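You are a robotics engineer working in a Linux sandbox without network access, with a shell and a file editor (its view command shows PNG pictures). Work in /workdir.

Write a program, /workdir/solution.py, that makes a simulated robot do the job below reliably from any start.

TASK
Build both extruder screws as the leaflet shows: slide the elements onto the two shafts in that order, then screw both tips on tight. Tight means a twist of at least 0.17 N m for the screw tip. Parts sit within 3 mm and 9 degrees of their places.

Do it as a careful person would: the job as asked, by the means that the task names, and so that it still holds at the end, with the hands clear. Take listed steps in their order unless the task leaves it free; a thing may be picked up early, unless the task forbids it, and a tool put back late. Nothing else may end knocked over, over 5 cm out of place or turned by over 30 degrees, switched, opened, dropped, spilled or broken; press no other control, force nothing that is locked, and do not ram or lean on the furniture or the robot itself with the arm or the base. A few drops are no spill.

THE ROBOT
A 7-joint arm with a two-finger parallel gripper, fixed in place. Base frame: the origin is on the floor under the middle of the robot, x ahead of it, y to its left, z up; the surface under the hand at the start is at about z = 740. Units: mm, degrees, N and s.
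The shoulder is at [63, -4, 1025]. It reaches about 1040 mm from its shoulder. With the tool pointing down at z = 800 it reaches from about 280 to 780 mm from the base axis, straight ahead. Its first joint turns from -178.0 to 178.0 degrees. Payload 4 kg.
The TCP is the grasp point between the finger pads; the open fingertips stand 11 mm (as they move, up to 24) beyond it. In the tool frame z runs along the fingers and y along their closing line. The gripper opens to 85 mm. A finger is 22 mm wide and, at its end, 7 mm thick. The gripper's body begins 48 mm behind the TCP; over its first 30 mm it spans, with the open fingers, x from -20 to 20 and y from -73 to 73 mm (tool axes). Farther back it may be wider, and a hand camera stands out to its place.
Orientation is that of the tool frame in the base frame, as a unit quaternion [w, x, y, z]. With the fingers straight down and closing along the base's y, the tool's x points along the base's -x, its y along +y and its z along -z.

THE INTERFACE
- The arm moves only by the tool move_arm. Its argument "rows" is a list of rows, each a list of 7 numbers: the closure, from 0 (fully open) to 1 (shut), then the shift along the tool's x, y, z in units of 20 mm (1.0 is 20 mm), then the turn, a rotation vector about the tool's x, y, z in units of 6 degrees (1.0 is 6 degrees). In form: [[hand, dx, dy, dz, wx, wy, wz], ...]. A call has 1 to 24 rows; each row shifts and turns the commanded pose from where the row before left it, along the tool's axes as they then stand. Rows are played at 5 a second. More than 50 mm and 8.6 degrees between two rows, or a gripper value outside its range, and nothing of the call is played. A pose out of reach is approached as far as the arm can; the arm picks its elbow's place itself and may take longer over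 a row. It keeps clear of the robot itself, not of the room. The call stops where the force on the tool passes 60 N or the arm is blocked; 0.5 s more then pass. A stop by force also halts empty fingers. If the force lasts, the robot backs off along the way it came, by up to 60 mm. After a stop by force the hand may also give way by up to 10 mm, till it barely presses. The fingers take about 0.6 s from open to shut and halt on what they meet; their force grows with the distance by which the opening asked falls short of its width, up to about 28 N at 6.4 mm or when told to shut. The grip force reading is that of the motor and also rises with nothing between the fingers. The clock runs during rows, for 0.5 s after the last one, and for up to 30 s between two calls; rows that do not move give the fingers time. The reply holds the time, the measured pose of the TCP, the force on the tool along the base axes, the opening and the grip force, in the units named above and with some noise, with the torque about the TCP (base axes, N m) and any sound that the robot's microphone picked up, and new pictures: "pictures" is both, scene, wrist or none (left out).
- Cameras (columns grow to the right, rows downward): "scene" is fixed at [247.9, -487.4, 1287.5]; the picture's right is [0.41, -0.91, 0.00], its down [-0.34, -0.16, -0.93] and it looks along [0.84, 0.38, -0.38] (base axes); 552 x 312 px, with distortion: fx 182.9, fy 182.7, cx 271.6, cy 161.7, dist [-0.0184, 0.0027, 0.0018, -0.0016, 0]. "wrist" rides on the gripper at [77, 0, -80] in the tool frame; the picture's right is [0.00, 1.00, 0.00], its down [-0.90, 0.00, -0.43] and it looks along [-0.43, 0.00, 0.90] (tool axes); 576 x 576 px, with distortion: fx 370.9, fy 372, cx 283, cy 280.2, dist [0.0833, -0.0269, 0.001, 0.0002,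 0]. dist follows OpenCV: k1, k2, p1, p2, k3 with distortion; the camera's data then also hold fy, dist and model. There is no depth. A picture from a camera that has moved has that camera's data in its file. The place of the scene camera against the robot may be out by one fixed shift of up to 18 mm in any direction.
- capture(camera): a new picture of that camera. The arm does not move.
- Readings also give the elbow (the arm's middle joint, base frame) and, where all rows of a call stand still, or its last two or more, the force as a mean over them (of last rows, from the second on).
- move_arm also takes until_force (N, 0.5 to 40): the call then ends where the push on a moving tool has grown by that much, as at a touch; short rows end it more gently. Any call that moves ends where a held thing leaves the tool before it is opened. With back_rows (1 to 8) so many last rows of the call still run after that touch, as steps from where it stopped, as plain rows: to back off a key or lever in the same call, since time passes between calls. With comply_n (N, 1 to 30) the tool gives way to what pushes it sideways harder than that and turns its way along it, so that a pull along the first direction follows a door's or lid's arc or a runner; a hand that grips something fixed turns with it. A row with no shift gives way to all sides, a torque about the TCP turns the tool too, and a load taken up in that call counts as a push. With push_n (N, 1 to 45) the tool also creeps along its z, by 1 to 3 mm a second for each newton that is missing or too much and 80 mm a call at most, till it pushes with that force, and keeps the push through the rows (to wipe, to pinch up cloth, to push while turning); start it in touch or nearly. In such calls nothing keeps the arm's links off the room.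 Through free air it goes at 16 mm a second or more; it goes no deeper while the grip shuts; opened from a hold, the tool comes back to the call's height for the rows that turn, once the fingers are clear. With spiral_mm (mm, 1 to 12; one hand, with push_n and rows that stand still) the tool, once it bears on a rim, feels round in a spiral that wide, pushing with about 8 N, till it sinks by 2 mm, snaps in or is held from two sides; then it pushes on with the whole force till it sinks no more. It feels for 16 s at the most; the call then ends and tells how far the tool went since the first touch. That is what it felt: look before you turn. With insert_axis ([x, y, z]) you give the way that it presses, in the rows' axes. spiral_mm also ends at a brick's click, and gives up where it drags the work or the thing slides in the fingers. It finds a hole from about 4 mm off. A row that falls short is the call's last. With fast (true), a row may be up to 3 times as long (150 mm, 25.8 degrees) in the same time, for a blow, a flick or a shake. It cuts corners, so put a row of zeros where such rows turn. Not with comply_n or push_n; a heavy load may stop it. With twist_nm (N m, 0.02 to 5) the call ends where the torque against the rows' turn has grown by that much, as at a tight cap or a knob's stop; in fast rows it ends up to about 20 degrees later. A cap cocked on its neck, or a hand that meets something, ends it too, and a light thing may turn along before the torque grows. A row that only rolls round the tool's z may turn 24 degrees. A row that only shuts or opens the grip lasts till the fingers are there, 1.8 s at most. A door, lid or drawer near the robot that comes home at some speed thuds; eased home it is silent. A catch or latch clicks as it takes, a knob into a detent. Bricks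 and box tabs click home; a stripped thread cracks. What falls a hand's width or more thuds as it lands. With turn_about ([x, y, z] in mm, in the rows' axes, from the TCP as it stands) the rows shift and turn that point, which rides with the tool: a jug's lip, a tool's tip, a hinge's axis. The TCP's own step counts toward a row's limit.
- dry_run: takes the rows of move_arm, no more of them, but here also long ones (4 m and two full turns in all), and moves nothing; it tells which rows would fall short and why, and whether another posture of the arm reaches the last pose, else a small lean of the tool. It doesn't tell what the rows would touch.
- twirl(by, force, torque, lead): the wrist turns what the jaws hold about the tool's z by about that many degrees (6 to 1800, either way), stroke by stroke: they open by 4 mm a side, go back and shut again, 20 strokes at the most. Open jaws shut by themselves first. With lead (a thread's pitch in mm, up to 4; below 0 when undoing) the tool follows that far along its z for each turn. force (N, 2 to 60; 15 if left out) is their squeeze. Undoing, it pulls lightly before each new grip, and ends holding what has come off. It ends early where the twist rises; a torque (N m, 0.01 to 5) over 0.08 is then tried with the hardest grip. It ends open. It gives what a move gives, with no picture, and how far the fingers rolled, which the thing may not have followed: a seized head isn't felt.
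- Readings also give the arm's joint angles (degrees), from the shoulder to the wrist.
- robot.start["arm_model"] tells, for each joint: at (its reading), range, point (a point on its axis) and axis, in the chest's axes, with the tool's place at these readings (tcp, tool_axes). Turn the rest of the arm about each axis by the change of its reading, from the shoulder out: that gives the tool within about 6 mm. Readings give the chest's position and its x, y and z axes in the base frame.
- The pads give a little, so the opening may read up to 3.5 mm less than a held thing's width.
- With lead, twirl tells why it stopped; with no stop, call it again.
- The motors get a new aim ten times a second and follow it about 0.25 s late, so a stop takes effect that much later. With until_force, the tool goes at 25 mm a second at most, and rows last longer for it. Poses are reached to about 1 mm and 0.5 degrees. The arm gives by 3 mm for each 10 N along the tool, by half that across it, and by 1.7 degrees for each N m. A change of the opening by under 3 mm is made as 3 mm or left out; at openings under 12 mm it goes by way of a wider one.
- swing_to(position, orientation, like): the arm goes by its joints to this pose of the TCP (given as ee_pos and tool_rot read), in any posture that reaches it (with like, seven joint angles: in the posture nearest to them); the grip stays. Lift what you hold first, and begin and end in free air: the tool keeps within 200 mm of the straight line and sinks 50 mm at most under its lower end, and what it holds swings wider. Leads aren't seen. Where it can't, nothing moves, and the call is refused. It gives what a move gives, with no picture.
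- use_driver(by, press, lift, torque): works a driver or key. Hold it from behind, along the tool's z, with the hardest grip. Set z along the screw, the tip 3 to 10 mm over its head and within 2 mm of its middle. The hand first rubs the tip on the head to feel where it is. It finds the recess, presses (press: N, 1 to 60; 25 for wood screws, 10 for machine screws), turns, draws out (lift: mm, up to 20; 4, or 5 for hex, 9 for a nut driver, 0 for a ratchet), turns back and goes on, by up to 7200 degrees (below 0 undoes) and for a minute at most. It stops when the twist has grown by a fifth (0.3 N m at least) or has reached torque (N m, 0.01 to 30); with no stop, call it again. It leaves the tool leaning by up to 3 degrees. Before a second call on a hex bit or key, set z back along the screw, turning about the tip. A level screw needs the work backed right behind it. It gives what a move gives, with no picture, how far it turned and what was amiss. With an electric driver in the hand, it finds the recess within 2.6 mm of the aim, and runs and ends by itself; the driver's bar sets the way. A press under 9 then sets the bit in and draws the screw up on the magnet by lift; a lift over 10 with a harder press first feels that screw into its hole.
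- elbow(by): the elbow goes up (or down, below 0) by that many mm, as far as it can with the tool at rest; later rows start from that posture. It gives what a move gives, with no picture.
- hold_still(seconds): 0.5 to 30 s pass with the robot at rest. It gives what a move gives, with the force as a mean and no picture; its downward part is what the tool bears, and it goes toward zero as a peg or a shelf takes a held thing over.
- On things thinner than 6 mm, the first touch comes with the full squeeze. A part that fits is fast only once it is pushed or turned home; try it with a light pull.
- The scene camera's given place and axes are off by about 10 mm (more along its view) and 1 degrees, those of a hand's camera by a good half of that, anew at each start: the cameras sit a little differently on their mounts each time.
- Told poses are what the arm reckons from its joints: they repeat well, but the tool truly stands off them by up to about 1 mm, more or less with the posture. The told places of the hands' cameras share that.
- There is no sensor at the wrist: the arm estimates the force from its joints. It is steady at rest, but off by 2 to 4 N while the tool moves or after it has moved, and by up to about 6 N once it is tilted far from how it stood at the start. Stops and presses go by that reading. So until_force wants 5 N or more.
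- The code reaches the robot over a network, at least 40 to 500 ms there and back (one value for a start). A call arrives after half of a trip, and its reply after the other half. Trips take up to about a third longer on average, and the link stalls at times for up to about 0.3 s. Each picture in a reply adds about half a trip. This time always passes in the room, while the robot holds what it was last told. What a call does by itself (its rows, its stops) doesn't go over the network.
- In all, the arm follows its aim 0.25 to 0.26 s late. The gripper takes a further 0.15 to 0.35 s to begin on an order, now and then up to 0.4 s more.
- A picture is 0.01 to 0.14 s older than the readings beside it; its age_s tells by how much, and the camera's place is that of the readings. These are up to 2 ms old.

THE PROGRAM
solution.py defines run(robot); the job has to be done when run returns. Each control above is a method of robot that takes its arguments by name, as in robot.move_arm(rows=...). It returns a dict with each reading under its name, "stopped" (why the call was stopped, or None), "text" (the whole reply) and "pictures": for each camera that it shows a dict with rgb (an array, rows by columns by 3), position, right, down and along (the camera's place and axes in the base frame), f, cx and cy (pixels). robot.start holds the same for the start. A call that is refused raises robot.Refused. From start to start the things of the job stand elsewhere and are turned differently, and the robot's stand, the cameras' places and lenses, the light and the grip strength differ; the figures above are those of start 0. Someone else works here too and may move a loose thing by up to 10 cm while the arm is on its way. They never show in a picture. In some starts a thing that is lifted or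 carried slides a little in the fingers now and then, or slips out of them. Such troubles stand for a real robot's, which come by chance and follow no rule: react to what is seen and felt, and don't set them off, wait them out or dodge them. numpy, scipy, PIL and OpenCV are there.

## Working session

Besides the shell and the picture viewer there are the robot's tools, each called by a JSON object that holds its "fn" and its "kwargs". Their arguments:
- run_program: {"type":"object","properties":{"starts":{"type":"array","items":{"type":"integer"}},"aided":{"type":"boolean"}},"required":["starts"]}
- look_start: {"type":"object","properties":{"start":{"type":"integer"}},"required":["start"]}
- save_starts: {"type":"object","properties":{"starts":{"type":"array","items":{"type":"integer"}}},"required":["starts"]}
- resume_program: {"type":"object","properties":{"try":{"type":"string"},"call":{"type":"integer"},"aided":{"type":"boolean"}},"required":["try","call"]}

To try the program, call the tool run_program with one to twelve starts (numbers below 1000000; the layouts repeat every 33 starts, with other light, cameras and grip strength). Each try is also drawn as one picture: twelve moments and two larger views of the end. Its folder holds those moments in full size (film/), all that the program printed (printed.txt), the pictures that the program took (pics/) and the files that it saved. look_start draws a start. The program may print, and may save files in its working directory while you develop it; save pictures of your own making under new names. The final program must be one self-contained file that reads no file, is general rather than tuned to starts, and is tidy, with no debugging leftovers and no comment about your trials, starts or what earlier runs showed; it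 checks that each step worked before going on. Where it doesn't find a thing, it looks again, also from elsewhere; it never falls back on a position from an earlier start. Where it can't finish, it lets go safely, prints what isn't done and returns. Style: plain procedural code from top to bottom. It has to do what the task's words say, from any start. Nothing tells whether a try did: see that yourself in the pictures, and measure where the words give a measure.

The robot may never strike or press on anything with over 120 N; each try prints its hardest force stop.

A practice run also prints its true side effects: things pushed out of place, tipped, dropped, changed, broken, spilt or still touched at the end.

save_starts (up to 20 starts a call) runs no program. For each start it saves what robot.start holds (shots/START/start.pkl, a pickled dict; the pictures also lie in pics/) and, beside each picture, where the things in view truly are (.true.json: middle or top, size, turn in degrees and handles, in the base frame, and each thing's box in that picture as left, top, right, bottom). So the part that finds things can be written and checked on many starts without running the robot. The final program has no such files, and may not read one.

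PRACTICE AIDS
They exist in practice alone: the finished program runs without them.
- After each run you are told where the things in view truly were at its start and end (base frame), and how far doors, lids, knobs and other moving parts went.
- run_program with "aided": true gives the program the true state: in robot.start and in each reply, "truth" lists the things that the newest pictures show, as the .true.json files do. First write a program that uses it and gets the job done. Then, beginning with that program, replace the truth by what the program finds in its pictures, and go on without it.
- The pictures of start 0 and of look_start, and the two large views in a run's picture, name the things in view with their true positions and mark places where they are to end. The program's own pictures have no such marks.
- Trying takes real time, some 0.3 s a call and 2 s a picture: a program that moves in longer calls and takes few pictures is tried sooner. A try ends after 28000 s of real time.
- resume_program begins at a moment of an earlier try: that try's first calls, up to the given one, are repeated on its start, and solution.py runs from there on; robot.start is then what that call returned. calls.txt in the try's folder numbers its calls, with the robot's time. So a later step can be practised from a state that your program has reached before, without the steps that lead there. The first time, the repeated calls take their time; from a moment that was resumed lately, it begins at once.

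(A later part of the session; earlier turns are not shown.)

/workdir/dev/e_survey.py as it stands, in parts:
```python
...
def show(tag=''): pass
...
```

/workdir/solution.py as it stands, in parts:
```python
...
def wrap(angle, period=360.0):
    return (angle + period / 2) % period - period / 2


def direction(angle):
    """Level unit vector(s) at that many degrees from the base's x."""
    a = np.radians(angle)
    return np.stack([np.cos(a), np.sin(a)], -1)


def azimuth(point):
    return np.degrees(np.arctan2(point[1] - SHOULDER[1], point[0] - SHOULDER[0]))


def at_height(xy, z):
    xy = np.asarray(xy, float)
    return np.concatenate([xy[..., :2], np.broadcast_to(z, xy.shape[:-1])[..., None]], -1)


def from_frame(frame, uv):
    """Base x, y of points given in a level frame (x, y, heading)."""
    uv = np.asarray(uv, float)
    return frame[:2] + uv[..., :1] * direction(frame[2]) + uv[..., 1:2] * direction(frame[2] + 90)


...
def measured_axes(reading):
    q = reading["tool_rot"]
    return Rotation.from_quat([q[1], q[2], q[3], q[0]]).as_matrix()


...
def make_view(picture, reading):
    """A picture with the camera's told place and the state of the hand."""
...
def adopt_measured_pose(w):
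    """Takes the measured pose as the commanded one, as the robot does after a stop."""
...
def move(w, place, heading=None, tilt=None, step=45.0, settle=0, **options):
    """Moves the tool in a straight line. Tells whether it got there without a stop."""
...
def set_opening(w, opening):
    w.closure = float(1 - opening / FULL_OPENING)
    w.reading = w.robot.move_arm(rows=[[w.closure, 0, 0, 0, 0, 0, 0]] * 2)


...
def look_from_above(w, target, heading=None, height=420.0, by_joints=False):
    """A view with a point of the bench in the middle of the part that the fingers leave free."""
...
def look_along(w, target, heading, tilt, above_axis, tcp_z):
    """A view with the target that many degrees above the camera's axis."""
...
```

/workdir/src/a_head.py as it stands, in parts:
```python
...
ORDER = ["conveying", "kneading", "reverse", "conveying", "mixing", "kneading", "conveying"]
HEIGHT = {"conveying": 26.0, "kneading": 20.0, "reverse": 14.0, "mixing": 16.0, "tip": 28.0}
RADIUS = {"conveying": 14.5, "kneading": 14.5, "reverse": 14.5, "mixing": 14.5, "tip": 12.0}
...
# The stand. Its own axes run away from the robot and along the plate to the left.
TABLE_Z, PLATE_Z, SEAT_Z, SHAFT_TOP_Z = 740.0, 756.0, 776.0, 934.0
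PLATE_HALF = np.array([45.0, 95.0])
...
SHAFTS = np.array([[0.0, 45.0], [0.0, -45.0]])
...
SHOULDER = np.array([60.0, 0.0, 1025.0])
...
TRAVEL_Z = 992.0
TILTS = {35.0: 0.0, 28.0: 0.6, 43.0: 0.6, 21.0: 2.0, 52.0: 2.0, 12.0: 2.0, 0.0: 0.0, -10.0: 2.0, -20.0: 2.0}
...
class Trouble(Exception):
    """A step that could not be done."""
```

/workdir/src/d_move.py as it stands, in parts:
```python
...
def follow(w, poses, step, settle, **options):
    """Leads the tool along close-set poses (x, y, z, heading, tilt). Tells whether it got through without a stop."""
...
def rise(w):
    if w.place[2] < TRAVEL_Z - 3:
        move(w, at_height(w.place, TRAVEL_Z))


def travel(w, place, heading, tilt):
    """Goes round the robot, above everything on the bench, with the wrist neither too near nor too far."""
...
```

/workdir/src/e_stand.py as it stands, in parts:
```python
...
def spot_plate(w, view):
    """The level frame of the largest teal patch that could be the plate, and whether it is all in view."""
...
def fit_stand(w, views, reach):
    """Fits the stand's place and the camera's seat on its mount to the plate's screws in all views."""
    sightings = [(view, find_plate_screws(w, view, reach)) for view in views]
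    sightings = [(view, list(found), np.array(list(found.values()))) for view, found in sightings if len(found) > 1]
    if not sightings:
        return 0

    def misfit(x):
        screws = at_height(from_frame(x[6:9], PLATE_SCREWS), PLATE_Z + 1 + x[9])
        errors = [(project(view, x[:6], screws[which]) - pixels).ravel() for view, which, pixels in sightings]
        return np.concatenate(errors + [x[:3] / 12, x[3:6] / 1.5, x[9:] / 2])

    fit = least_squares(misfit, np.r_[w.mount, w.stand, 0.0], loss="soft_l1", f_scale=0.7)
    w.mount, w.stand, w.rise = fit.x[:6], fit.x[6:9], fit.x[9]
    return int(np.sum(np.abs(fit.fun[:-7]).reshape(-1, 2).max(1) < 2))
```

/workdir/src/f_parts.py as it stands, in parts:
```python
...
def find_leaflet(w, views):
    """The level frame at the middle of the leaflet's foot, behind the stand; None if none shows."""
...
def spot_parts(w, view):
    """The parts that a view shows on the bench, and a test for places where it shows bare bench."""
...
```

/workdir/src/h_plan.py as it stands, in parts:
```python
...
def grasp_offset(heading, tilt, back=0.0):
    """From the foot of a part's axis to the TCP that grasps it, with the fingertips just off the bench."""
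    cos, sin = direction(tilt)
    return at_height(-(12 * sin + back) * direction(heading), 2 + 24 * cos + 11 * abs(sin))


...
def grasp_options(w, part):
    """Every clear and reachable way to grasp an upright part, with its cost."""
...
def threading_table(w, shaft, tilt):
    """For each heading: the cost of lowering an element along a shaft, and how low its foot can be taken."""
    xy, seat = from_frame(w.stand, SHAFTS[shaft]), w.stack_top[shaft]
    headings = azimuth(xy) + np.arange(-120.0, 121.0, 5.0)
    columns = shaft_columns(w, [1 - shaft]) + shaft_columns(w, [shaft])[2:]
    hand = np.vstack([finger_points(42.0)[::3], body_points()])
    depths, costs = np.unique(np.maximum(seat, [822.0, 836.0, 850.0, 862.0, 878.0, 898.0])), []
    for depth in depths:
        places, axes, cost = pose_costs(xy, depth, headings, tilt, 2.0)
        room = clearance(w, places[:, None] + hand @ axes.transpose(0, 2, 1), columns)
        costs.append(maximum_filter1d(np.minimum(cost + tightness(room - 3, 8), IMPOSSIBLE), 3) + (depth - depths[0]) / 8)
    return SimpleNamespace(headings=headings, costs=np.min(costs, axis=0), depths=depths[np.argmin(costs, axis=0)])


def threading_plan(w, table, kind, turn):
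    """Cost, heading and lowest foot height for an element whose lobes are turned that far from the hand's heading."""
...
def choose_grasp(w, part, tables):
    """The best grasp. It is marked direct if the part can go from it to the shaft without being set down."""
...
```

```bash
cd /workdir; sed -i 's/\[822.0, 836.0, 850.0, 862.0, 878.0, 898.0\]/[836.0, 850.0, 862.0, 878.0, 898.0]/' src/h_plan.py
cat > src/i_survey.py <<'E'
# ---------------------------------------------------------------- looking round

def update_map(w, view):
    """Enters what a view shows into the list of loose parts."""
    found, is_bare = spot_parts(w, view)
    w.parts = [part for part in w.parts if not is_bare(part.xy)]
    for new in found:
        known = next((part for part in w.parts if np.linalg.norm(part.xy - new.xy) < 22), None)
        if known is None:
            w.parts.append(new)
        elif new.doubt < 1.25 * known.doubt:
            known.kind, known.xy, known.doubt = new.kind, new.xy, new.doubt


def find_stand(w, first_view):
    """Looks for the stand until it is seen whole from above, and returns that view."""
    guess, _ = spot_plate(w, first_view)
    targets = [SHOULDER[:2] + 560 * direction(angle) for angle in (0, 35, 70, -35, -70)]
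    while guess is not None or targets:
        for _ in range(3):
            view = look_from_above(w, targets.pop(0) if guess is None else guess[:2], by_joints=True)
            guess, whole = spot_plate(w, view)
            if whole:
                w.stand = guess
                if fit_stand(w, [view], 12) >= 3:
                    return view
            if guess is None:
                break
        guess = None
    raise Trouble("the stand with the shafts was not found")


def survey(w, first_view):
    """Measures the stand and the camera's seat, and finds the leaflet and the parts."""
    views = [find_stand(w, first_view)]
    for uv in [(-140, 0), (-140, 260), (130, 260), (130, 0), (130, -260), (-140, -260)]:
        views.append(look_from_above(w, from_frame(w.stand, uv)))
    for turn, tilt, above_axis in [(-80, 25, 10), (-40, 0, 15), (0, 10, -5), (40, 0, 15), (80, 25, 10)]:
        views.append(look_along(w, at_height(w.stand, PLATE_Z), w.stand[2] + turn, tilt, above_axis))
    if min([fit_stand(w, views, reach) for reach in (12, 4, 3)][1:]) < 12:
        raise Trouble("the stand could not be measured")
    w.leaflet = find_leaflet(w, views)
    for view in views:
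        update_map(w, view)


def search(w, kind):
    """Looks over the whole bench, nearest places first, until a part of that kind shows."""
    targets = [SHOULDER[:2] + out * direction(angle) for out, gap in ((400, 36), (700, 20))
               for angle in azimuth(w.stand) + np.arange(-72 // gap, 72 // gap + 1) * gap]
    while targets and not any(part.kind == kind for part in w.parts):
        targets.sort(key=lambda target: np.linalg.norm(target - w.place[:2]))
        update_map(w, look_from_above(w, targets.pop(0)))


def look_at_shafts(w):
    """A slanted view of both shafts, always from the same place."""
    side = 55 if azimuth(w.stand) < w.stand[2] else -55
    return look_along(w, at_height(w.stand, 850), azimuth(w.stand) + side, 35, 18)


E
cat > src/j_act.py <<'E'
# ---------------------------------------------------------------- picking and placing

def is_held(w, kind):
    return abs(w.reading["width"] + 0.5 - 2 * RADIUS[kind]) < 3


def tcp_for_foot(grasp, xy, foot_z, heading):
    return at_height(xy, foot_z) + grasp_offset(heading, grasp.tilt, grasp.back)


def held_foot(w, grasp):
    """Where the foot of the held part is."""
    return np.array(w.reading["ee_pos"]) - grasp_offset(w.heading, grasp.tilt, grasp.back)


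def choose_part(w, kind, tables):
    """The part of a kind that is easiest to take, and the grasp for it."""
    search(w, kind)
    choices = [(part, choose_grasp(w, part, tables)) for part in w.parts if part.kind == kind]
    choices = [(part, grasp) for part, grasp in choices if grasp is not None]
    if not choices:
        raise Trouble(f"no {kind} part was found within reach")
    return min(choices, key=lambda choice: choice[1].cost + choice[0].doubt / 2)


def hover(w, part, grasp):
    rise(w)
    set_opening(w, grasp.opening)
    travel(w, at_height(tcp_for_foot(grasp, part.xy, TABLE_Z, grasp.heading), TRAVEL_Z), grasp.heading, grasp.tilt)


def pick(w, kind, tables):
    """Takes a part of that kind off the bench. Returns the grasp, or None if the part wasn't taken."""
    part, grasp = choose_part(w, kind, tables)
    hover(w, part, grasp)
    view = take_view(w)
    update_map(w, view)
    if not any(p is part for p in w.parts) or part.kind != kind:
        return None
    seen = measure_part(w, view, kind, part.xy, TABLE_Z, 4)
    if seen is not None:
        part.xy, part.yaw = seen.xy, seen.yaw
    grasp = choose_grasp(w, part, tables)
    if grasp is None:
        return None
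    hover(w, part, grasp)
    move(w, tcp_for_foot(grasp, part.xy, TABLE_Z + 45, grasp.heading), settle=2)
    seen = measure_part(w, take_view(w), kind, part.xy, TABLE_Z, 5)
    if seen is None or np.linalg.norm(seen.xy - part.xy) > 4:
        return None
    part.xy, part.yaw = seen.xy, seen.yaw
    move(w, tcp_for_foot(grasp, part.xy, TABLE_Z + 33, grasp.heading))
    if not move(w, tcp_for_foot(grasp, part.xy, TABLE_Z, grasp.heading), step=5, settle=1, until_force=8):
        return None
    set_opening(w, 0)
    if not is_held(w, kind):
        set_opening(w, grasp.opening)
        return None
    w.parts = [p for p in w.parts if p is not part]
    grasp.kind, grasp.turn = kind, part.yaw - grasp.heading
    rise(w)
    return grasp if is_held(w, kind) else None


def set_aside(w, grasp):
    """Stands the held part on an open piece of the bench, where it can be taken in any way."""
    spots = np.array([SHOULDER[:2] + out * direction(azimuth(w.stand) + angle)
                      for out in range(400, 581, 20) for angle in range(-40, 41, 2)])
    others = np.array([part.xy for part in w.parts] + [SHOULDER[:2]])
    free = np.linalg.norm(spots[:, None] - others, axis=-1).min(1)
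    off_stand = np.linalg.norm(spots[:, None] - from_frame(w.stand, SHAFTS), axis=-1).min(1)
    score = np.minimum(free, 90) + np.minimum(off_stand, 170) - np.linalg.norm(spots - w.place[:2], axis=1) / 20
    for spot in spots[np.argsort(-score)[:40]]:
        part = SimpleNamespace(kind=grasp.kind, xy=spot, doubt=2.0, yaw=None)
        options = [option for option in grasp_options(w, part) if option.tilt == grasp.tilt]
        if options:
            heading = min(options, key=lambda option: option.cost).heading
            travel(w, at_height(tcp_for_foot(grasp, spot, TABLE_Z, heading), TRAVEL_Z), heading, grasp.tilt)
            move(w, tcp_for_foot(grasp, spot, TABLE_Z + 36, heading))
            move(w, tcp_for_foot(grasp, spot, TABLE_Z - 1, heading), step=3, until_force=6)
            if held_foot(w, grasp)[2] < TABLE_Z + 10:
                set_opening(w, grasp.opening)
                w.parts.append(part)
                return
    raise Trouble("no free place was found to set a part down")


def measure_in_hand(w, grasp):
    """Corrects the grasp by where the held part is seen to be."""
    foot = held_foot(w, grasp)
    seen = measure_part(w, take_view(w), grasp.kind, foot[:2], foot[2], 5)
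    if seen is not None:
        grasp.back += (seen.xy - foot[:2]) @ direction(w.heading)
        grasp.turn += wrap(seen.yaw - w.heading - grasp.turn, 60)


# ---------------------------------------------------------------- the elements

def lower(w, grasp, xy, foot_z, step):
    """Lowers the held part until its foot is at that height or something bears it. Returns the height reached."""
    move(w, tcp_for_foot(grasp, xy, foot_z, w.heading), step=step, until_force=8)
    return held_foot(w, grasp)[2]


def find_stub(w, grasp, shaft_xy, heading, goal_z):
    """Feels round for the place where the held part sinks over the shaft's end. Returns it, or None."""
    for offset in [(0, 0), (2.5, 0), (-2.5, 0), (0, 2.5), (0, -2.5), (5, 0), (-5, 0)]:
        xy = from_frame(np.array([*shaft_xy, heading]), offset)
        move(w, tcp_for_foot(grasp, xy, SHAFT_TOP_Z + 7, heading), heading, step=20, settle=1)
        if not is_held(w, grasp.kind):
            return None
        if lower(w, grasp, xy, goal_z, 2) < SHAFT_TOP_Z - 3.5:
            return xy
        move(w, w.place + [0, 0, 7])
    return None


def thread_element(w, grasp, shaft, table):
    """Slides the held element down a shaft and lets go of it. Tells whether it went on."""
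    shaft_xy, seat = from_frame(w.stand, SHAFTS[shaft]), w.stack_top[shaft]
    measure_in_hand(w, grasp)
    _, heading, depth = threading_plan(w, table, grasp.kind, grasp.turn)
    travel(w, at_height(tcp_for_foot(grasp, shaft_xy, 0, heading), TRAVEL_Z), heading, grasp.tilt)
    take_view(w)
    xy = find_stub(w, grasp, shaft_xy, heading, HEX_TOP_Z - 10)
    if xy is None:
        return False
    for twist in (9, -9, 18, -18, 27, -27):
        if held_foot(w, grasp)[2] < HEX_TOP_Z - 6:
            break
        move(w, w.place + [0, 0, 3])
        move(w, tcp_for_foot(grasp, xy, HEX_TOP_Z + 3, heading + twist), heading + twist, settle=1)
        lower(w, grasp, xy, HEX_TOP_Z - 10, 2)
    if held_foot(w, grasp)[2] > HEX_TOP_Z - 6:
        return False
    lower(w, grasp, xy, max(depth, seat + 6), 5)
    if depth <= seat:
        lower(w, grasp, xy, seat - 3, 2)
    take_view(w)
    set_opening(w, grasp.opening)
    return True


# ---------------------------------------------------------------- the tips

def stroke(w, grasp, shaft_xy, sweep, side_load=0.0, **options):
    """Grips the tip anew and turns it clockwise, bearing on it from one side by so many mm."""
    first = azimuth(shaft_xy) + sweep / 2
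    set_opening(w, grasp.opening)
    move(w, tcp_for_foot(grasp, shaft_xy, HEX_TOP_Z + 0.5, first), first, settle=1)
    set_opening(w, 0)
    headings = np.linspace(first, first - sweep, 40)
    places = tcp_for_foot(grasp, shaft_xy + side_load * direction(headings - 90), HEX_TOP_Z + 0.5, headings)
    if side_load:
        move(w, places[0], step=3, settle=1)
    return follow(w, np.column_stack([places, headings, 0 * headings]), 45.0, 0, **options)


def screw_tip(w, grasp, shaft):
    """Sets the held tip on a shaft and screws it tight. Tells whether it went on."""
    shaft_xy = from_frame(w.stand, SHAFTS[shaft])
    measure_in_hand(w, grasp)
    heading = azimuth(shaft_xy) + 90
    travel(w, at_height(tcp_for_foot(grasp, shaft_xy, 0, heading), TRAVEL_Z), heading, 0.0)
    take_view(w)
    xy = find_stub(w, grasp, shaft_xy, heading, HEX_TOP_Z)
    if xy is None:
        return False
    move(w, tcp_for_foot(grasp, xy, held_foot(w, grasp)[2] - 2.5, heading - 180), heading - 180)
    take_view(w)
    for _ in range(7):
        stroke(w, grasp, xy, 180)
        take_view(w)
    for _ in range(3):
        stroke(w, grasp, xy, 120, 15.0, twist_nm=0.3)
        take_view(w)
    set_opening(w, grasp.opening)
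    return True


E
cat > src/k_main.py <<'E'
# ---------------------------------------------------------------- the job

def fit_part(w, kind, shaft):
    """Gets one part of that kind onto a shaft."""
    tables = {} if kind == "tip" else {tilt: threading_table(w, shaft, tilt) for tilt in TILTS if tilt > 20}
    for _ in range(12):
        grasp = pick(w, kind, tables)
        if grasp is None:
            continue
        if grasp.direct:
            done = screw_tip(w, grasp, shaft) if kind == "tip" else thread_element(w, grasp, shaft, tables[grasp.tilt])
            if done:
                w.stack_top[shaft] += HEIGHT[kind]
                look_at_shafts(w)
                return
        if is_held(w, kind):
            set_aside(w, grasp)
    raise Trouble(f"the {kind} part would not go onto its shaft")


def run(robot):
    first_view = make_view(robot.start["pictures"]["wrist"], robot.start)
    w = SimpleNamespace(robot=robot, reading=robot.start, closure=0.0, mount=np.zeros(6), stand=None, leaflet=None,
                        camera_in_tool=(first_view.place - first_view.tcp) @ first_view.tool,
                        stack_top=[SEAT_Z, SEAT_Z], parts=[])
    adopt_measured_pose(w)
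    steps = [(kind, shaft) for kind in ORDER + ["tip"] for shaft in (0, 1)]
    try:
        survey(w, first_view)
        set_opening(w, 42)
        look_at_shafts(w)
        while steps:
            fit_part(w, *steps[0])
            steps.pop(0)
        print("Both screws are built and their tips are tight.")
    except (Trouble, robot.Refused) as trouble:
        print(f"Stopped: {trouble}. Not done: " + ", ".join(f"{kind} on shaft {shaft + 1}" for kind, shaft in steps))
    rise(w)
E
sed -i 's/^TABLE_Z, PLATE_Z, SEAT_Z, SHAFT_TOP_Z = 740.0, 756.0, 776.0, 934.0/TABLE_Z, PLATE_Z, SEAT_Z, HEX_TOP_Z, SHAFT_TOP_Z = 740.0, 756.0, 776.0, 924.0, 934.0/' src/a_head.py
cat > dev/tail_log.py <<'E'


import pickle,sys,time
LOG=[]; CALLS=[]
KIND={'conveying element':'conveying','kneading block':'kneading','reverse element':'reverse','mixing element':'mixing','screw tip':'tip'}
def _tag(skip=('g','follow','move','take_view','<module>','run','_run','_tag','wrapped')):
    f=sys._getframe(1); tag=[]
    while f and len(tag)<3:
        if f.f_code.co_name not in skip: tag.append(f.f_code.co_name)
        f=f.f_back
    return tag
class Spy:
    def __init__(s,robot): s.r=robot; s.start=robot.start; s.Refused=robot.Refused; s.truth=robot.start.get('truth'); s.n=0
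    def __getattr__(s,name):
        f=getattr(s.r,name)
        def g(**kw):
            r=f(**kw); s.n+=1
            if r.get('truth') is not None and (name=='capture'): s.truth=r['truth']
            if name!='capture':
                ex=[l for l in r['text'].split('\n') if l.split(':')[0] not in ('time','ee_pos','tool_rot','ft_force','ft_torque','width','gripper_force','joint angles','elbow','chest position','chest axes',"joints allow a turn about the tool's z of",'mean force')]
                R=measured_axes(r)
                TR.write('%d %s %s t%s %s h%.0f t%.0f F%s Tz%s w%s g%s j%s %s %s %s\n'%(s.n,'' if name=='move_arm' else name,'<'.join(_tag()[:2]),r.get('time'),r.get('ee_pos'),np.degrees(np.arctan2(R[0,1],-R[1,1])),np.degrees(np.arctan2(R[2,0],-R[2,2])),r.get('ft_force'),r.get('ft_torque')[2],r.get('width'),r.get('gripper_force'),np.round(r.get('joint angles',[0])).astype(int).tolist(),{k:v for k,v in kw.items() if k not in('rows','position','orientation','like')} or '',r.get('stopped') or '',ex or '')); TR.flush()
            return r
        return g
_take_view=take_view
def take_view(w):
    v=_take_view(w); d=dict(vars(v)); d['rgb']=None
    d.update(tag=_tag(),truth=w.robot.truth,n=w.robot.n,mount=np.array(w.mount),stand=w.stand,leaflet=w.leaflet,stack_top=list(w.stack_top),joints=w.reading['joint angles'],heading=w.heading,tilt=w.tilt,calls=[])
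    near=[(KIND[t['name']],t['centre'],t['yaw'],t['tilt']) for t in w.robot.truth or [] if t['name'] in KIND and np.linalg.norm(np.array(t['centre'])-v.tcp)<45]
    TR.write('%d VIEW %d %s %s\n'%(w.robot.n,len(LOG),'<'.join(d['tag'][:2]),near or ''))
    LOG.append(d); v.index=len(LOG)-1; v.truth=w.robot.truth; return v
def spy_on(name,show=lambda a,r:''):
    f=globals()[name]
    def wrapped(*a,**k):
        r=f(*a,**k); TR.write('   # %s %s\n'%(name,show(a,r))); return r
    globals()[name]=wrapped
def _g(o): return o and 'h%.0f t%.0f back%.1f cost%.1f room%.1f direct%d'%(o.heading,o.tilt,o.back,o.cost,o.room,o.direct)
spy_on('choose_part',lambda a,r:'%s %s doubt%.1f %s'%(a[1],np.round(r[0].xy),r[0].doubt,_g(r[1])))
spy_on('pick',lambda a,r:_g(r))
spy_on('survey',lambda a,r:'%s %s %s'%(np.round(a[0].stand,1),np.round(a[0].mount,2),sorted(p.kind[0] for p in a[0].parts)))
spy_on('fit_part',lambda a,r:'%s %s DONE'%a[1:])
_run=run
def run(robot):
    global TR
    TR=open('trace.txt','w'); t0=time.time()
    try: _run(Spy(robot))
    finally:
        TR.write('cpu %.0f real %.0f\n'%(time.process_time(),time.time()-t0)); TR.close(); pickle.dump(LOG,open('log.pkl','wb'))
E
cat > dev/tail_truth.py <<'E'
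def measure_part(w,view,kind,xy,foot_z,reach):
    LOG[view.index]['calls'].append((kind,np.array(xy),foot_z,reach))
    T=[t for t in view.truth if KIND.get(t['name'])==kind and np.linalg.norm(t['centre'][:2]-xy)<reach+3 and abs(t['foot_top_z'][0]-foot_z)<20]
    TR.write('   # measure %s %s z%.1f -> %s\n'%(kind,np.round(xy,1),foot_z,[(t['centre'],t['foot_top_z'],t['yaw'],t['tilt']) for t in T]))
    return SimpleNamespace(xy=np.array(T[0]['centre'][:2]),yaw=T[0]['yaw']) if T else None
E
sed -i 's/w.mount, w.stand, w.rise = fit.x\[:6\], fit.x\[6:9\], fit.x\[9\]/w.mount, w.stand = fit.x[:6], fit.x[6:9]/' src/e_stand.py
cat src/[a-z]_*.py dev/tail_log.py dev/tail_truth.py > solution.py; python3 -c "import solution"
```

```text
(no output)
```

{"fn": "run_program", "kwargs": {"starts": [10], "aided": true}}

```text
start 10: the program ran to its end; ended at 1182 s after 593 calls; force stops 0; side effects: none; picture: runs/018_start10/film.png
truly, at the start (base frame, mm): conveying element middle [710.0, 160.0, 753.0], turned 32.0 degrees; kneading block middle [484.0, 237.0, 750.0], turned 27.0 degrees; reverse element middle [627.0, 203.0, 747.0], turned -120.0 degrees; conveying element middle [596.0, 359.0, 753.0], turned 70.0 degrees; mixing element middle [429.0, 54.0, 748.0], turned 21.0 degrees; kneading block middle [517.0, 398.0, 750.0], turned -70.0 degrees; conveying element middle [541.0, 276.0, 753.0], turned 62.0 degrees; conveying element middle [557.0, -191.0, 753.0], turned 31.0 degrees; kneading block middle [715.0, -1.0, 750.0], turned -81.0 degrees; reverse element middle [691.0, -278.0, 747.0], turned 61.0 degrees; conveying element middle [646.0, -76.0, 753.0], turned 48.0 degrees; mixing element middle [403.0, -25.0, 748.0], turned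 -29.0 degrees; kneading block middle [720.0, -181.0, 750.0], turned 42.0 degrees; conveying element middle [637.0, 116.0, 753.0], turned -61.0 degrees; screw tip middle [661.0, 419.0, 754.0], turned 173.0 degrees; screw tip middle [625.0, 63.0, 754.0], turned -78.0 degrees
truly, at the end (base frame, mm): conveying element middle [540.0, 145.0, 789.0], turned -91.0 degrees; kneading block middle [540.0, 55.0, 888.0], turned 90.0 degrees; reverse element middle [540.0, 55.0, 829.0], turned -91.0 degrees; conveying element middle [540.0, 55.0, 789.0], turned 90.0 degrees; mixing element middle [540.0, 145.0, 870.0], turned -92.0 degrees; kneading block middle [540.0, 55.0, 812.0], turned -90.0 degrees; conveying element middle [540.0, 55.0, 911.0], turned 88.0 degrees; conveying element middle [540.0, 145.0, 911.0], turned -94.0 degrees; kneading block middle [540.0, 145.0, 888.0], turned -94.0 degrees; reverse element middle [540.0, 145.0, 829.0], turned 88.0 degrees; conveying element middle [540.0, 55.0, 849.0], turned 89.0 degrees; mixing element middle [540.0, 55.0, 870.0], turned -31.0 degrees; kneading block middle [540.0, 145.0, 812.0], turned 89.0 degrees; conveying element middle [540.0, 145.0, 849.0], turned -92.0 degrees; screw tip middle [540.0, 55.0, 938.0], turned -139.0 degrees; screw tip middle [540.0, 145.0, 938.0], turned 63.0 degrees
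Both screws are built and their tips are tight.
```

View /workdir/runs/018_start10/film.png

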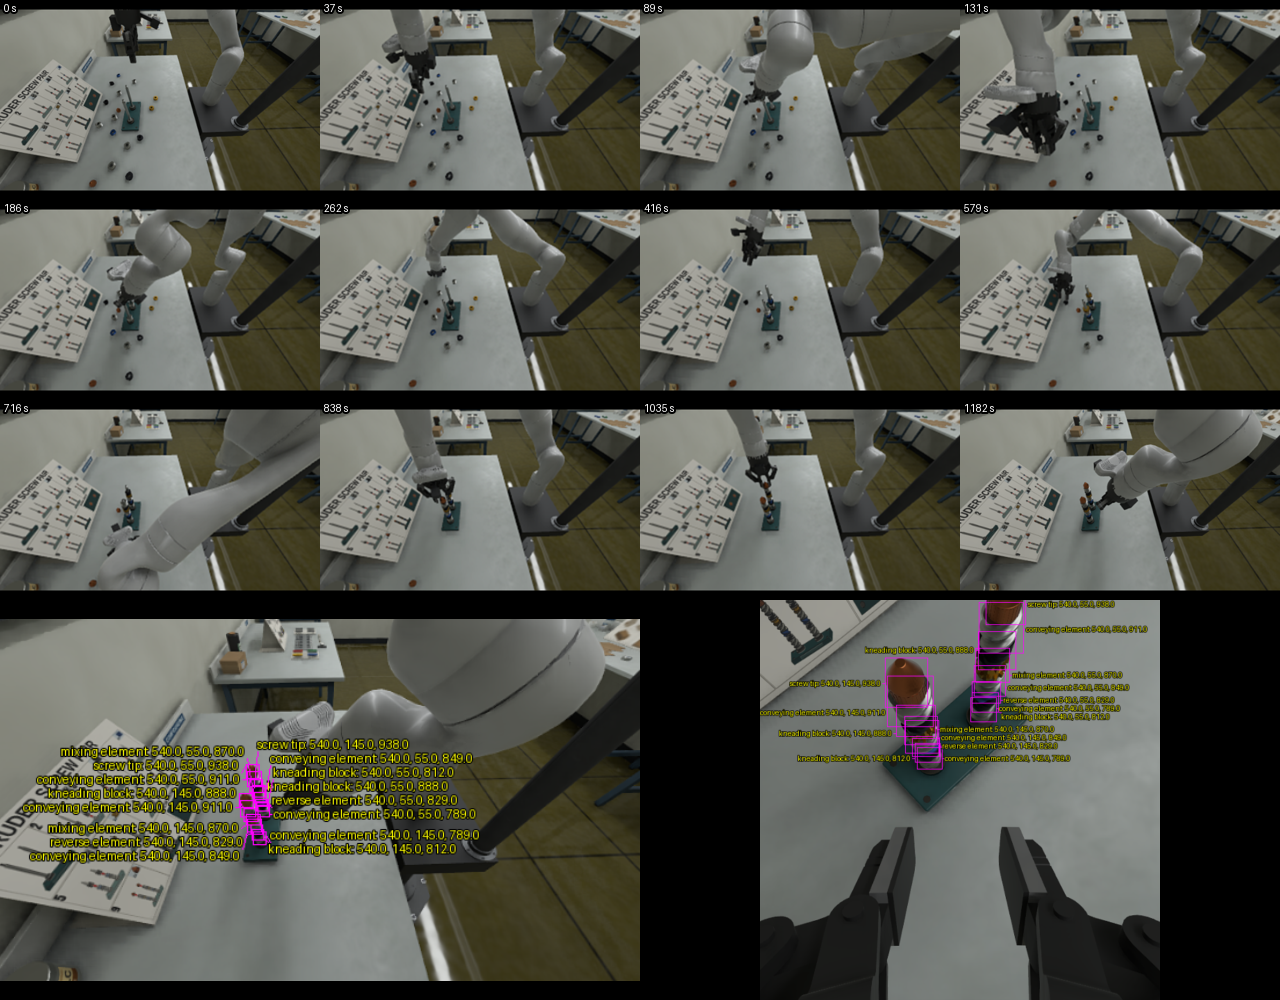

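```bash
cd /workdir; T=runs/018_start10/trace.txt; tail -1 $T; grep -n "survey\b" $T | tail -1; awk '/# survey/{f=1} f' $T | head -48 | cut -c1-200; grep -c elbow $T; grep -E "# (choose_part|pick)" $T | cut -c1-110 | head -50
```

```text
cpu 37 real 988
27:   # survey [540.4 100.6   0. ] [-0.54  4.38 12.87  0.12  0.36  0.04] ['c', 'c', 'c', 'c', 'c', 'c', 'k', 'k', 'k', 'k', 'm', 'm', 'r', 'r', 't', 't']
   # survey [540.4 100.6   0. ] [-0.54  4.38 12.87  0.12  0.36  0.04] ['c', 'c', 'c', 'c', 'c', 'c', 'k', 'k', 'k', 'k', 'm', 'm', 'r', 'r', 't', 't']
27  set_opening<_run_code t48.6 [529.7, 13.3, 991.6] h80 t25 F[0.2, 0.3, -0.6] Tz-0.12 w42.4 g0.0 j[-31, 27, -24, 90, -16, 65, 96]   
28  travel<look_along t54.1 [433.7, 201.6, 991.5] h-43 t35 F[1.3, -0.9, 0.5] Tz-0.3 w42.4 g0.1 j[89, 25, 50, 105, 19, 56, -96]   
29 VIEW 12 look_along<look_at_shafts 
   # choose_part conveying [709. 160.] doubt1.3 h-26 t35 back0.0 cost0.1 room9.5 direct1
30  set_opening<hover t58.7 [433.8, 201.6, 991.6] h-43 t35 F[1.3, -0.9, 0.5] Tz-0.3 w42.4 g0.1 j[89, 25, 50, 105, 19, 56, -96]   
31 elbow travel<hover t60.8 [433.9, 201.5, 991.6] h-43 t35 F[0.2, 0.1, 0.6] Tz-0.18 w42.4 g0.0 j[66, 20, 18, 104, 33, 62, -110] {'by': 300}  ['out of reach, approached as far as the arm can: row 1']
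32  travel<hover t63.4 [703.7, 162.4, 992.5] h-26 t35 F[-0.6, -0.2, -0.5] Tz-0.05 w42.4 g0.1 j[33, 36, 12, 76, 26, 48, -65]   
33 VIEW 13 pick<fit_part 
   # measure conveying [710.9 160.3] z740.0 -> [([710.0, 160.0, 753.0], [740.0, 766.0], 32.0, 0)]
34  set_opening<hover t65.5 [703.7, 162.4, 992.3] h-26 t35 F[-0.6, -0.2, -0.7] Tz-0.02 w42.4 g0.0 j[33, 36, 12, 76, 26, 48, -65]   
35  travel<hover t69.8 [709.1, 152.7, 991.9] h79 t36 F[-0.3, -0.4, -0.9] Tz-0.11 w42.4 g0.0 j[-23, 58, -60, 54, 16, 69, 64]   
36  pick<fit_part t71.8 [709.4, 154.4, 813.0] h79 t35 F[-1.0, 1.9, -1.9] Tz-0.26 w42.4 g0.0 j[-24, 71, -55, 65, 21, 51, 68]   
37 VIEW 14 pick<fit_part 
   # measure conveying [710. 160.] z740.0 -> [([710.0, 160.0, 753.0], [740.0, 766.0], 32.0, 0)]
38  pick<fit_part t73.4 [708.8, 154.6, 800.9] h79 t35 F[0.2, 0.7, -0.1] Tz-0.07 w42.4 g0.1 j[-24, 72, -55, 66, 21, 50, 69]   
39  pick<fit_part t75.8 [709.6, 154.8, 767.7] h79 t35 F[-0.5, 1.9, -1.0] Tz-0.1 w42.4 g0.0 j[-24, 74, -54, 66, 22, 47, 70] {'until_force': 8}  
40  set_opening<pick t77.4 [709.5, 154.8, 767.7] h79 t35 F[-1.0, 1.5, -1.0] Tz-0.15 w28.4 g22.0 j[-24, 74, -54, 66, 22, 47, 70]   
41  rise<pick t79.2 [708.9, 154.1, 991.3] h79 t35 F[1.0, 0.2, -3.0] Tz0.05 w28.4 g22.1 j[-22, 58, -60, 54, 16, 70, 63]   
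   # pick h79 t35 back0.0 cost0.4 room13.5 direct1
42 VIEW 15 measure_in_hand<thread_element [('conveying', [710.0, 159.0, 978.0], 32.0, 0)]
   # measure conveying [710.2 160.9] z963.3 -> [([710.0, 159.0, 978.0], [965.0, 991.0], 32.0, 0)]
43 elbow travel<thread_element t82.2 [709.0, 154.0, 991.7] h79 t35 F[0.3, 0.7, -2.1] Tz0.06 w28.4 g21.8 j[-8, 48, -15, 55, -24, 71, 84] {'by': 300}  ['out of reach, approached as far as the arm can: r
44  travel<thread_element t86.9 [536.6, 150.0, 992.0] h-43 t35 F[0.3, -0.7, 0.0] Tz-0.29 w28.4 g21.4 j[84, 44, 80, 99, -18, 51, -50]   
45 VIEW 16 thread_element<fit_part [('conveying', [541.0, 146.0, 976.0], -90.0, 1)]
46  find_stub<thread_element t88.8 [537.0, 149.5, 968.5] h-43 t35 F[-0.3, 0.4, -0.9] Tz-0.2 w28.4 g21.5 j[83, 46, 78, 101, -20, 48, -50]   
47  lower<find_stub t92.3 [536.1, 149.1, 940.6] h-43 t35 F[-3.3, -0.7, 0.7] Tz-0.06 w28.4 g21.8 j[82, 48, 76, 103, -22, 44, -50] {'until_force': 8}  
48  lower<thread_element t96.5 [536.1, 148.9, 862.5] h-43 t35 F[-2.5, -1.5, 0.3] Tz-0.25 w28.4 g21.7 j[78, 53, 68, 108, -27, 34, -50] {'until_force': 8}  
49 VIEW 17 thread_element<fit_part [('conveying', [540.0, 145.0, 848.0], -90.0, 1)]
50  set_opening<thread_element t98.5 [537.5, 149.7, 862.7] h-43 t35 F[-0.2, 1.5, -1.1] Tz-0.4 w41.6 g0.0 j[78, 54, 67, 108, -27, 34, -50]   
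51  rise<travel t100.0 [536.5, 148.8, 991.8] h-43 t35 F[-1.6, -0.2, 0.7] Tz-0.13 w41.6 g0.1 j[84, 44, 80, 99, -18, 51, -50]   
52 elbow travel<look_along t103.2 [537.1, 149.1, 991.1] h-43 t35 F[-0.4, -0.5, 0.2] Tz0.09 w41.6 g0.1 j[51, 24, 19, 98, 32, 55, -96] {'by': 300}  ['out of reach, approached as far as the arm can: row 
53  travel<look_along t105.0 [433.9, 201.6, 991.4] h-43 t35 F[-0.1, -0.7, 0.8] Tz-0.22 w41.6 g0.1 j[65, 20, 17, 104, 34, 62, -110]   
54 VIEW 18 look_along<look_at_shafts 
   # fit_part conveying 0 DONE
   # choose_part conveying [596. 359.] doubt1.2 h79 t35 back0.0 cost0.1 room31.4 direct1
55  set_opening<hover t109.3 [434.1, 201.5, 991.3] h-43 t35 F[0.0, -0.6, 0.8] Tz-0.23 w41.6 g0.0 j[65, 20, 17, 104, 34, 62, -110]   
56  travel<hover t114.0 [594.9, 352.4, 992.2] h79 t35 F[0.7, 1.1, -0.8] Tz-0.09 w41.6 g0.1 j[-11, 51, -65, 77, 26, 50, 35]   
57 VIEW 19 pick<fit_part 
   # measure conveying [596.4 359.6] z740.0 -> [([596.0, 359.0, 753.0], [740.0, 766.0], 70.0, 0)]
58  set_opening<hover t116.1 [594.9, 352.4, 992.2] h79 t35 F[0.7, 1.1, -0.8] Tz-0.08 w41.6 g0.0 j[-11, 51, -65, 77, 26, 50, 35]   
59 elbow travel<hover t119.4 [594.4, 352.5, 992.3] h79 t35 F[1.2, 1.2, -0.6] Tz0.01 w41.6 g0.1 j[16, 35, -6, 78, -34, 52, 76] {'by': 300}  ['out of reach, approached as far as the arm can: row 1']
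60  travel<hover t120.8 [594.5, 352.4, 992.1] h79 t35 F[1.2, 1.2, -0.6] Tz0.02 w41.6 g0.2 j[16, 35, -6, 78, -34, 52, 76]   
61  pick<fit_part t123.0 [594.7, 353.3, 812.4] h79 t35 F[1.0, -0.1, -1.3] Tz-0.11 w41.6 g0.0 j[12, 50, -13, 88, -42, 31, 95]   
62 VIEW 20 pick<fit_part 
   # measure conveying [596. 359.] z740.0 -> [([596.0, 359.0, 753.0], [740.0, 766.0], 70.0, 0)]
63  pick<fit_part t124.5 [595.1, 353.8, 801.5] h79 t35 F[0.7, 2.1, -0.8] Tz-0.11 w41.6 g0.1 j[12, 52, -14, 88, -43, 29, 96]   
64  pick<fit_part t126.9 [595.1, 354.1, 767.5] h79 t35 F[-1.1, 1.2, 0.1] Tz-0.18 w41.6 g0.0 j[10, 56, -16, 88, -43, 26, 99] {'until_force': 8}  
28
   # choose_part conveying [709. 160.] doubt1.3 h-26 t35 back0.0 cost0.1 room9.5 direct1
   # pick h79 t35 back0.0 cost0.4 room13.5 direct1
   # choose_part conveying [596. 359.] doubt1.2 h79 t35 back0.0 cost0.1 room31.4 direct1
   # pick h79 t35 back0.0 cost1.0 room31.4 direct1
   # choose_part kneading [ 722. -181.] doubt1.4 h-55 t35 back0.0 cost0.1 room35.4 direct1
   # pick h-80 t35 back0.0 cost0.3 room39.9 direct1
   # choose_part kneading [519. 399.] doubt1.5 h-9 t35 back0.0 cost0.2 room65.8 direct1
   # pick h91 t35 back0.0 cost0.3 room32.8 direct1
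   # choose_part reverse [ 691. -278.] doubt1.4 h-64 t35 back0.0 cost0.1 room119.2 direct1
   # pick h-64 t35 back0.0 cost0.1 room119.3 direct1
   # choose_part reverse [627. 204.] doubt1.4 h-30 t35 back0.0 cost0.2 room13.2 direct1
   # pick h-45 t35 back0.0 cost2.6 room9.8 direct1
   # choose_part conveying [638. 116.] doubt1.3 h66 t35 back0.0 cost0.2 room9.0 direct1
   # pick h81 t28 back0.0 cost4.3 room11.5 direct1
   # choose_part conveying [ 558. -190.] doubt1.5 h-76 t35 back0.0 cost0.2 room62.3 direct1
   # pick h34 t35 back0.0 cost0.8 room157.0 direct1
   # choose_part conveying [646. -76.] doubt1.6 h43 t35 back0.0 cost0.2 room58.2 direct1
   # pick h43 t35 back0.0 cost0.6 room58.4 direct1
   # choose_part mixing [429.  55.] doubt1.4 h-61 t35 back0.0 cost0.3 room32.9 direct1
   # pick h78 t35 back0.0 cost0.3 room25.1 direct1
   # choose_part mixing [403. -25.] doubt1.3 h-79 t35 back0.0 cost0.4 room46.7 direct1
   # pick h71 t35 back0.0 cost0.6 room65.7 direct1
   # choose_part kneading [717.   0.] doubt1.4 h45 t35 back0.0 cost0.1 room14.4 direct1
   # pick h70 t35 back0.0 cost0.3 room13.2 direct1
   # choose_part kneading [486. 237.] doubt2.0 h-31 t35 back0.0 cost0.2 room14.4 direct1
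   # pick h-26 t28 back0.0 cost0.7 room14.0 direct1
   # choose_part conveying [566. -39.] doubt1.8 h56 t35 back0.0 cost0.2 room16.0 direct1
   # pick h76 t35 back0.0 cost0.8 room22.8 direct1
   # choose_part conveying [542. 276.] doubt1.9 h-25 t35 back0.0 cost0.1 room44.9 direct1
   # pick h-60 t35 back0.0 cost0.8 room53.0 direct1
   # choose_part tip [625.  62.] doubt1.5 h6 t0 back0.0 cost0.0 room15.6 direct1
   # pick h-29 t0 back0.0 cost0.0 room16.8 direct1
   # choose_part tip [660. 418.] doubt1.9 h5 t35 back0.0 cost14.0 room83.8 direct0
   # pick h5 t35 back0.0 cost14.0 room83.5 direct0
   # choose_part tip [530. 340.] doubt2.0 h36 t0 back0.0 cost0.0 room94.8 direct1
   # pick h36 t0 back0.0 cost0.0 room94.4 direct1
```

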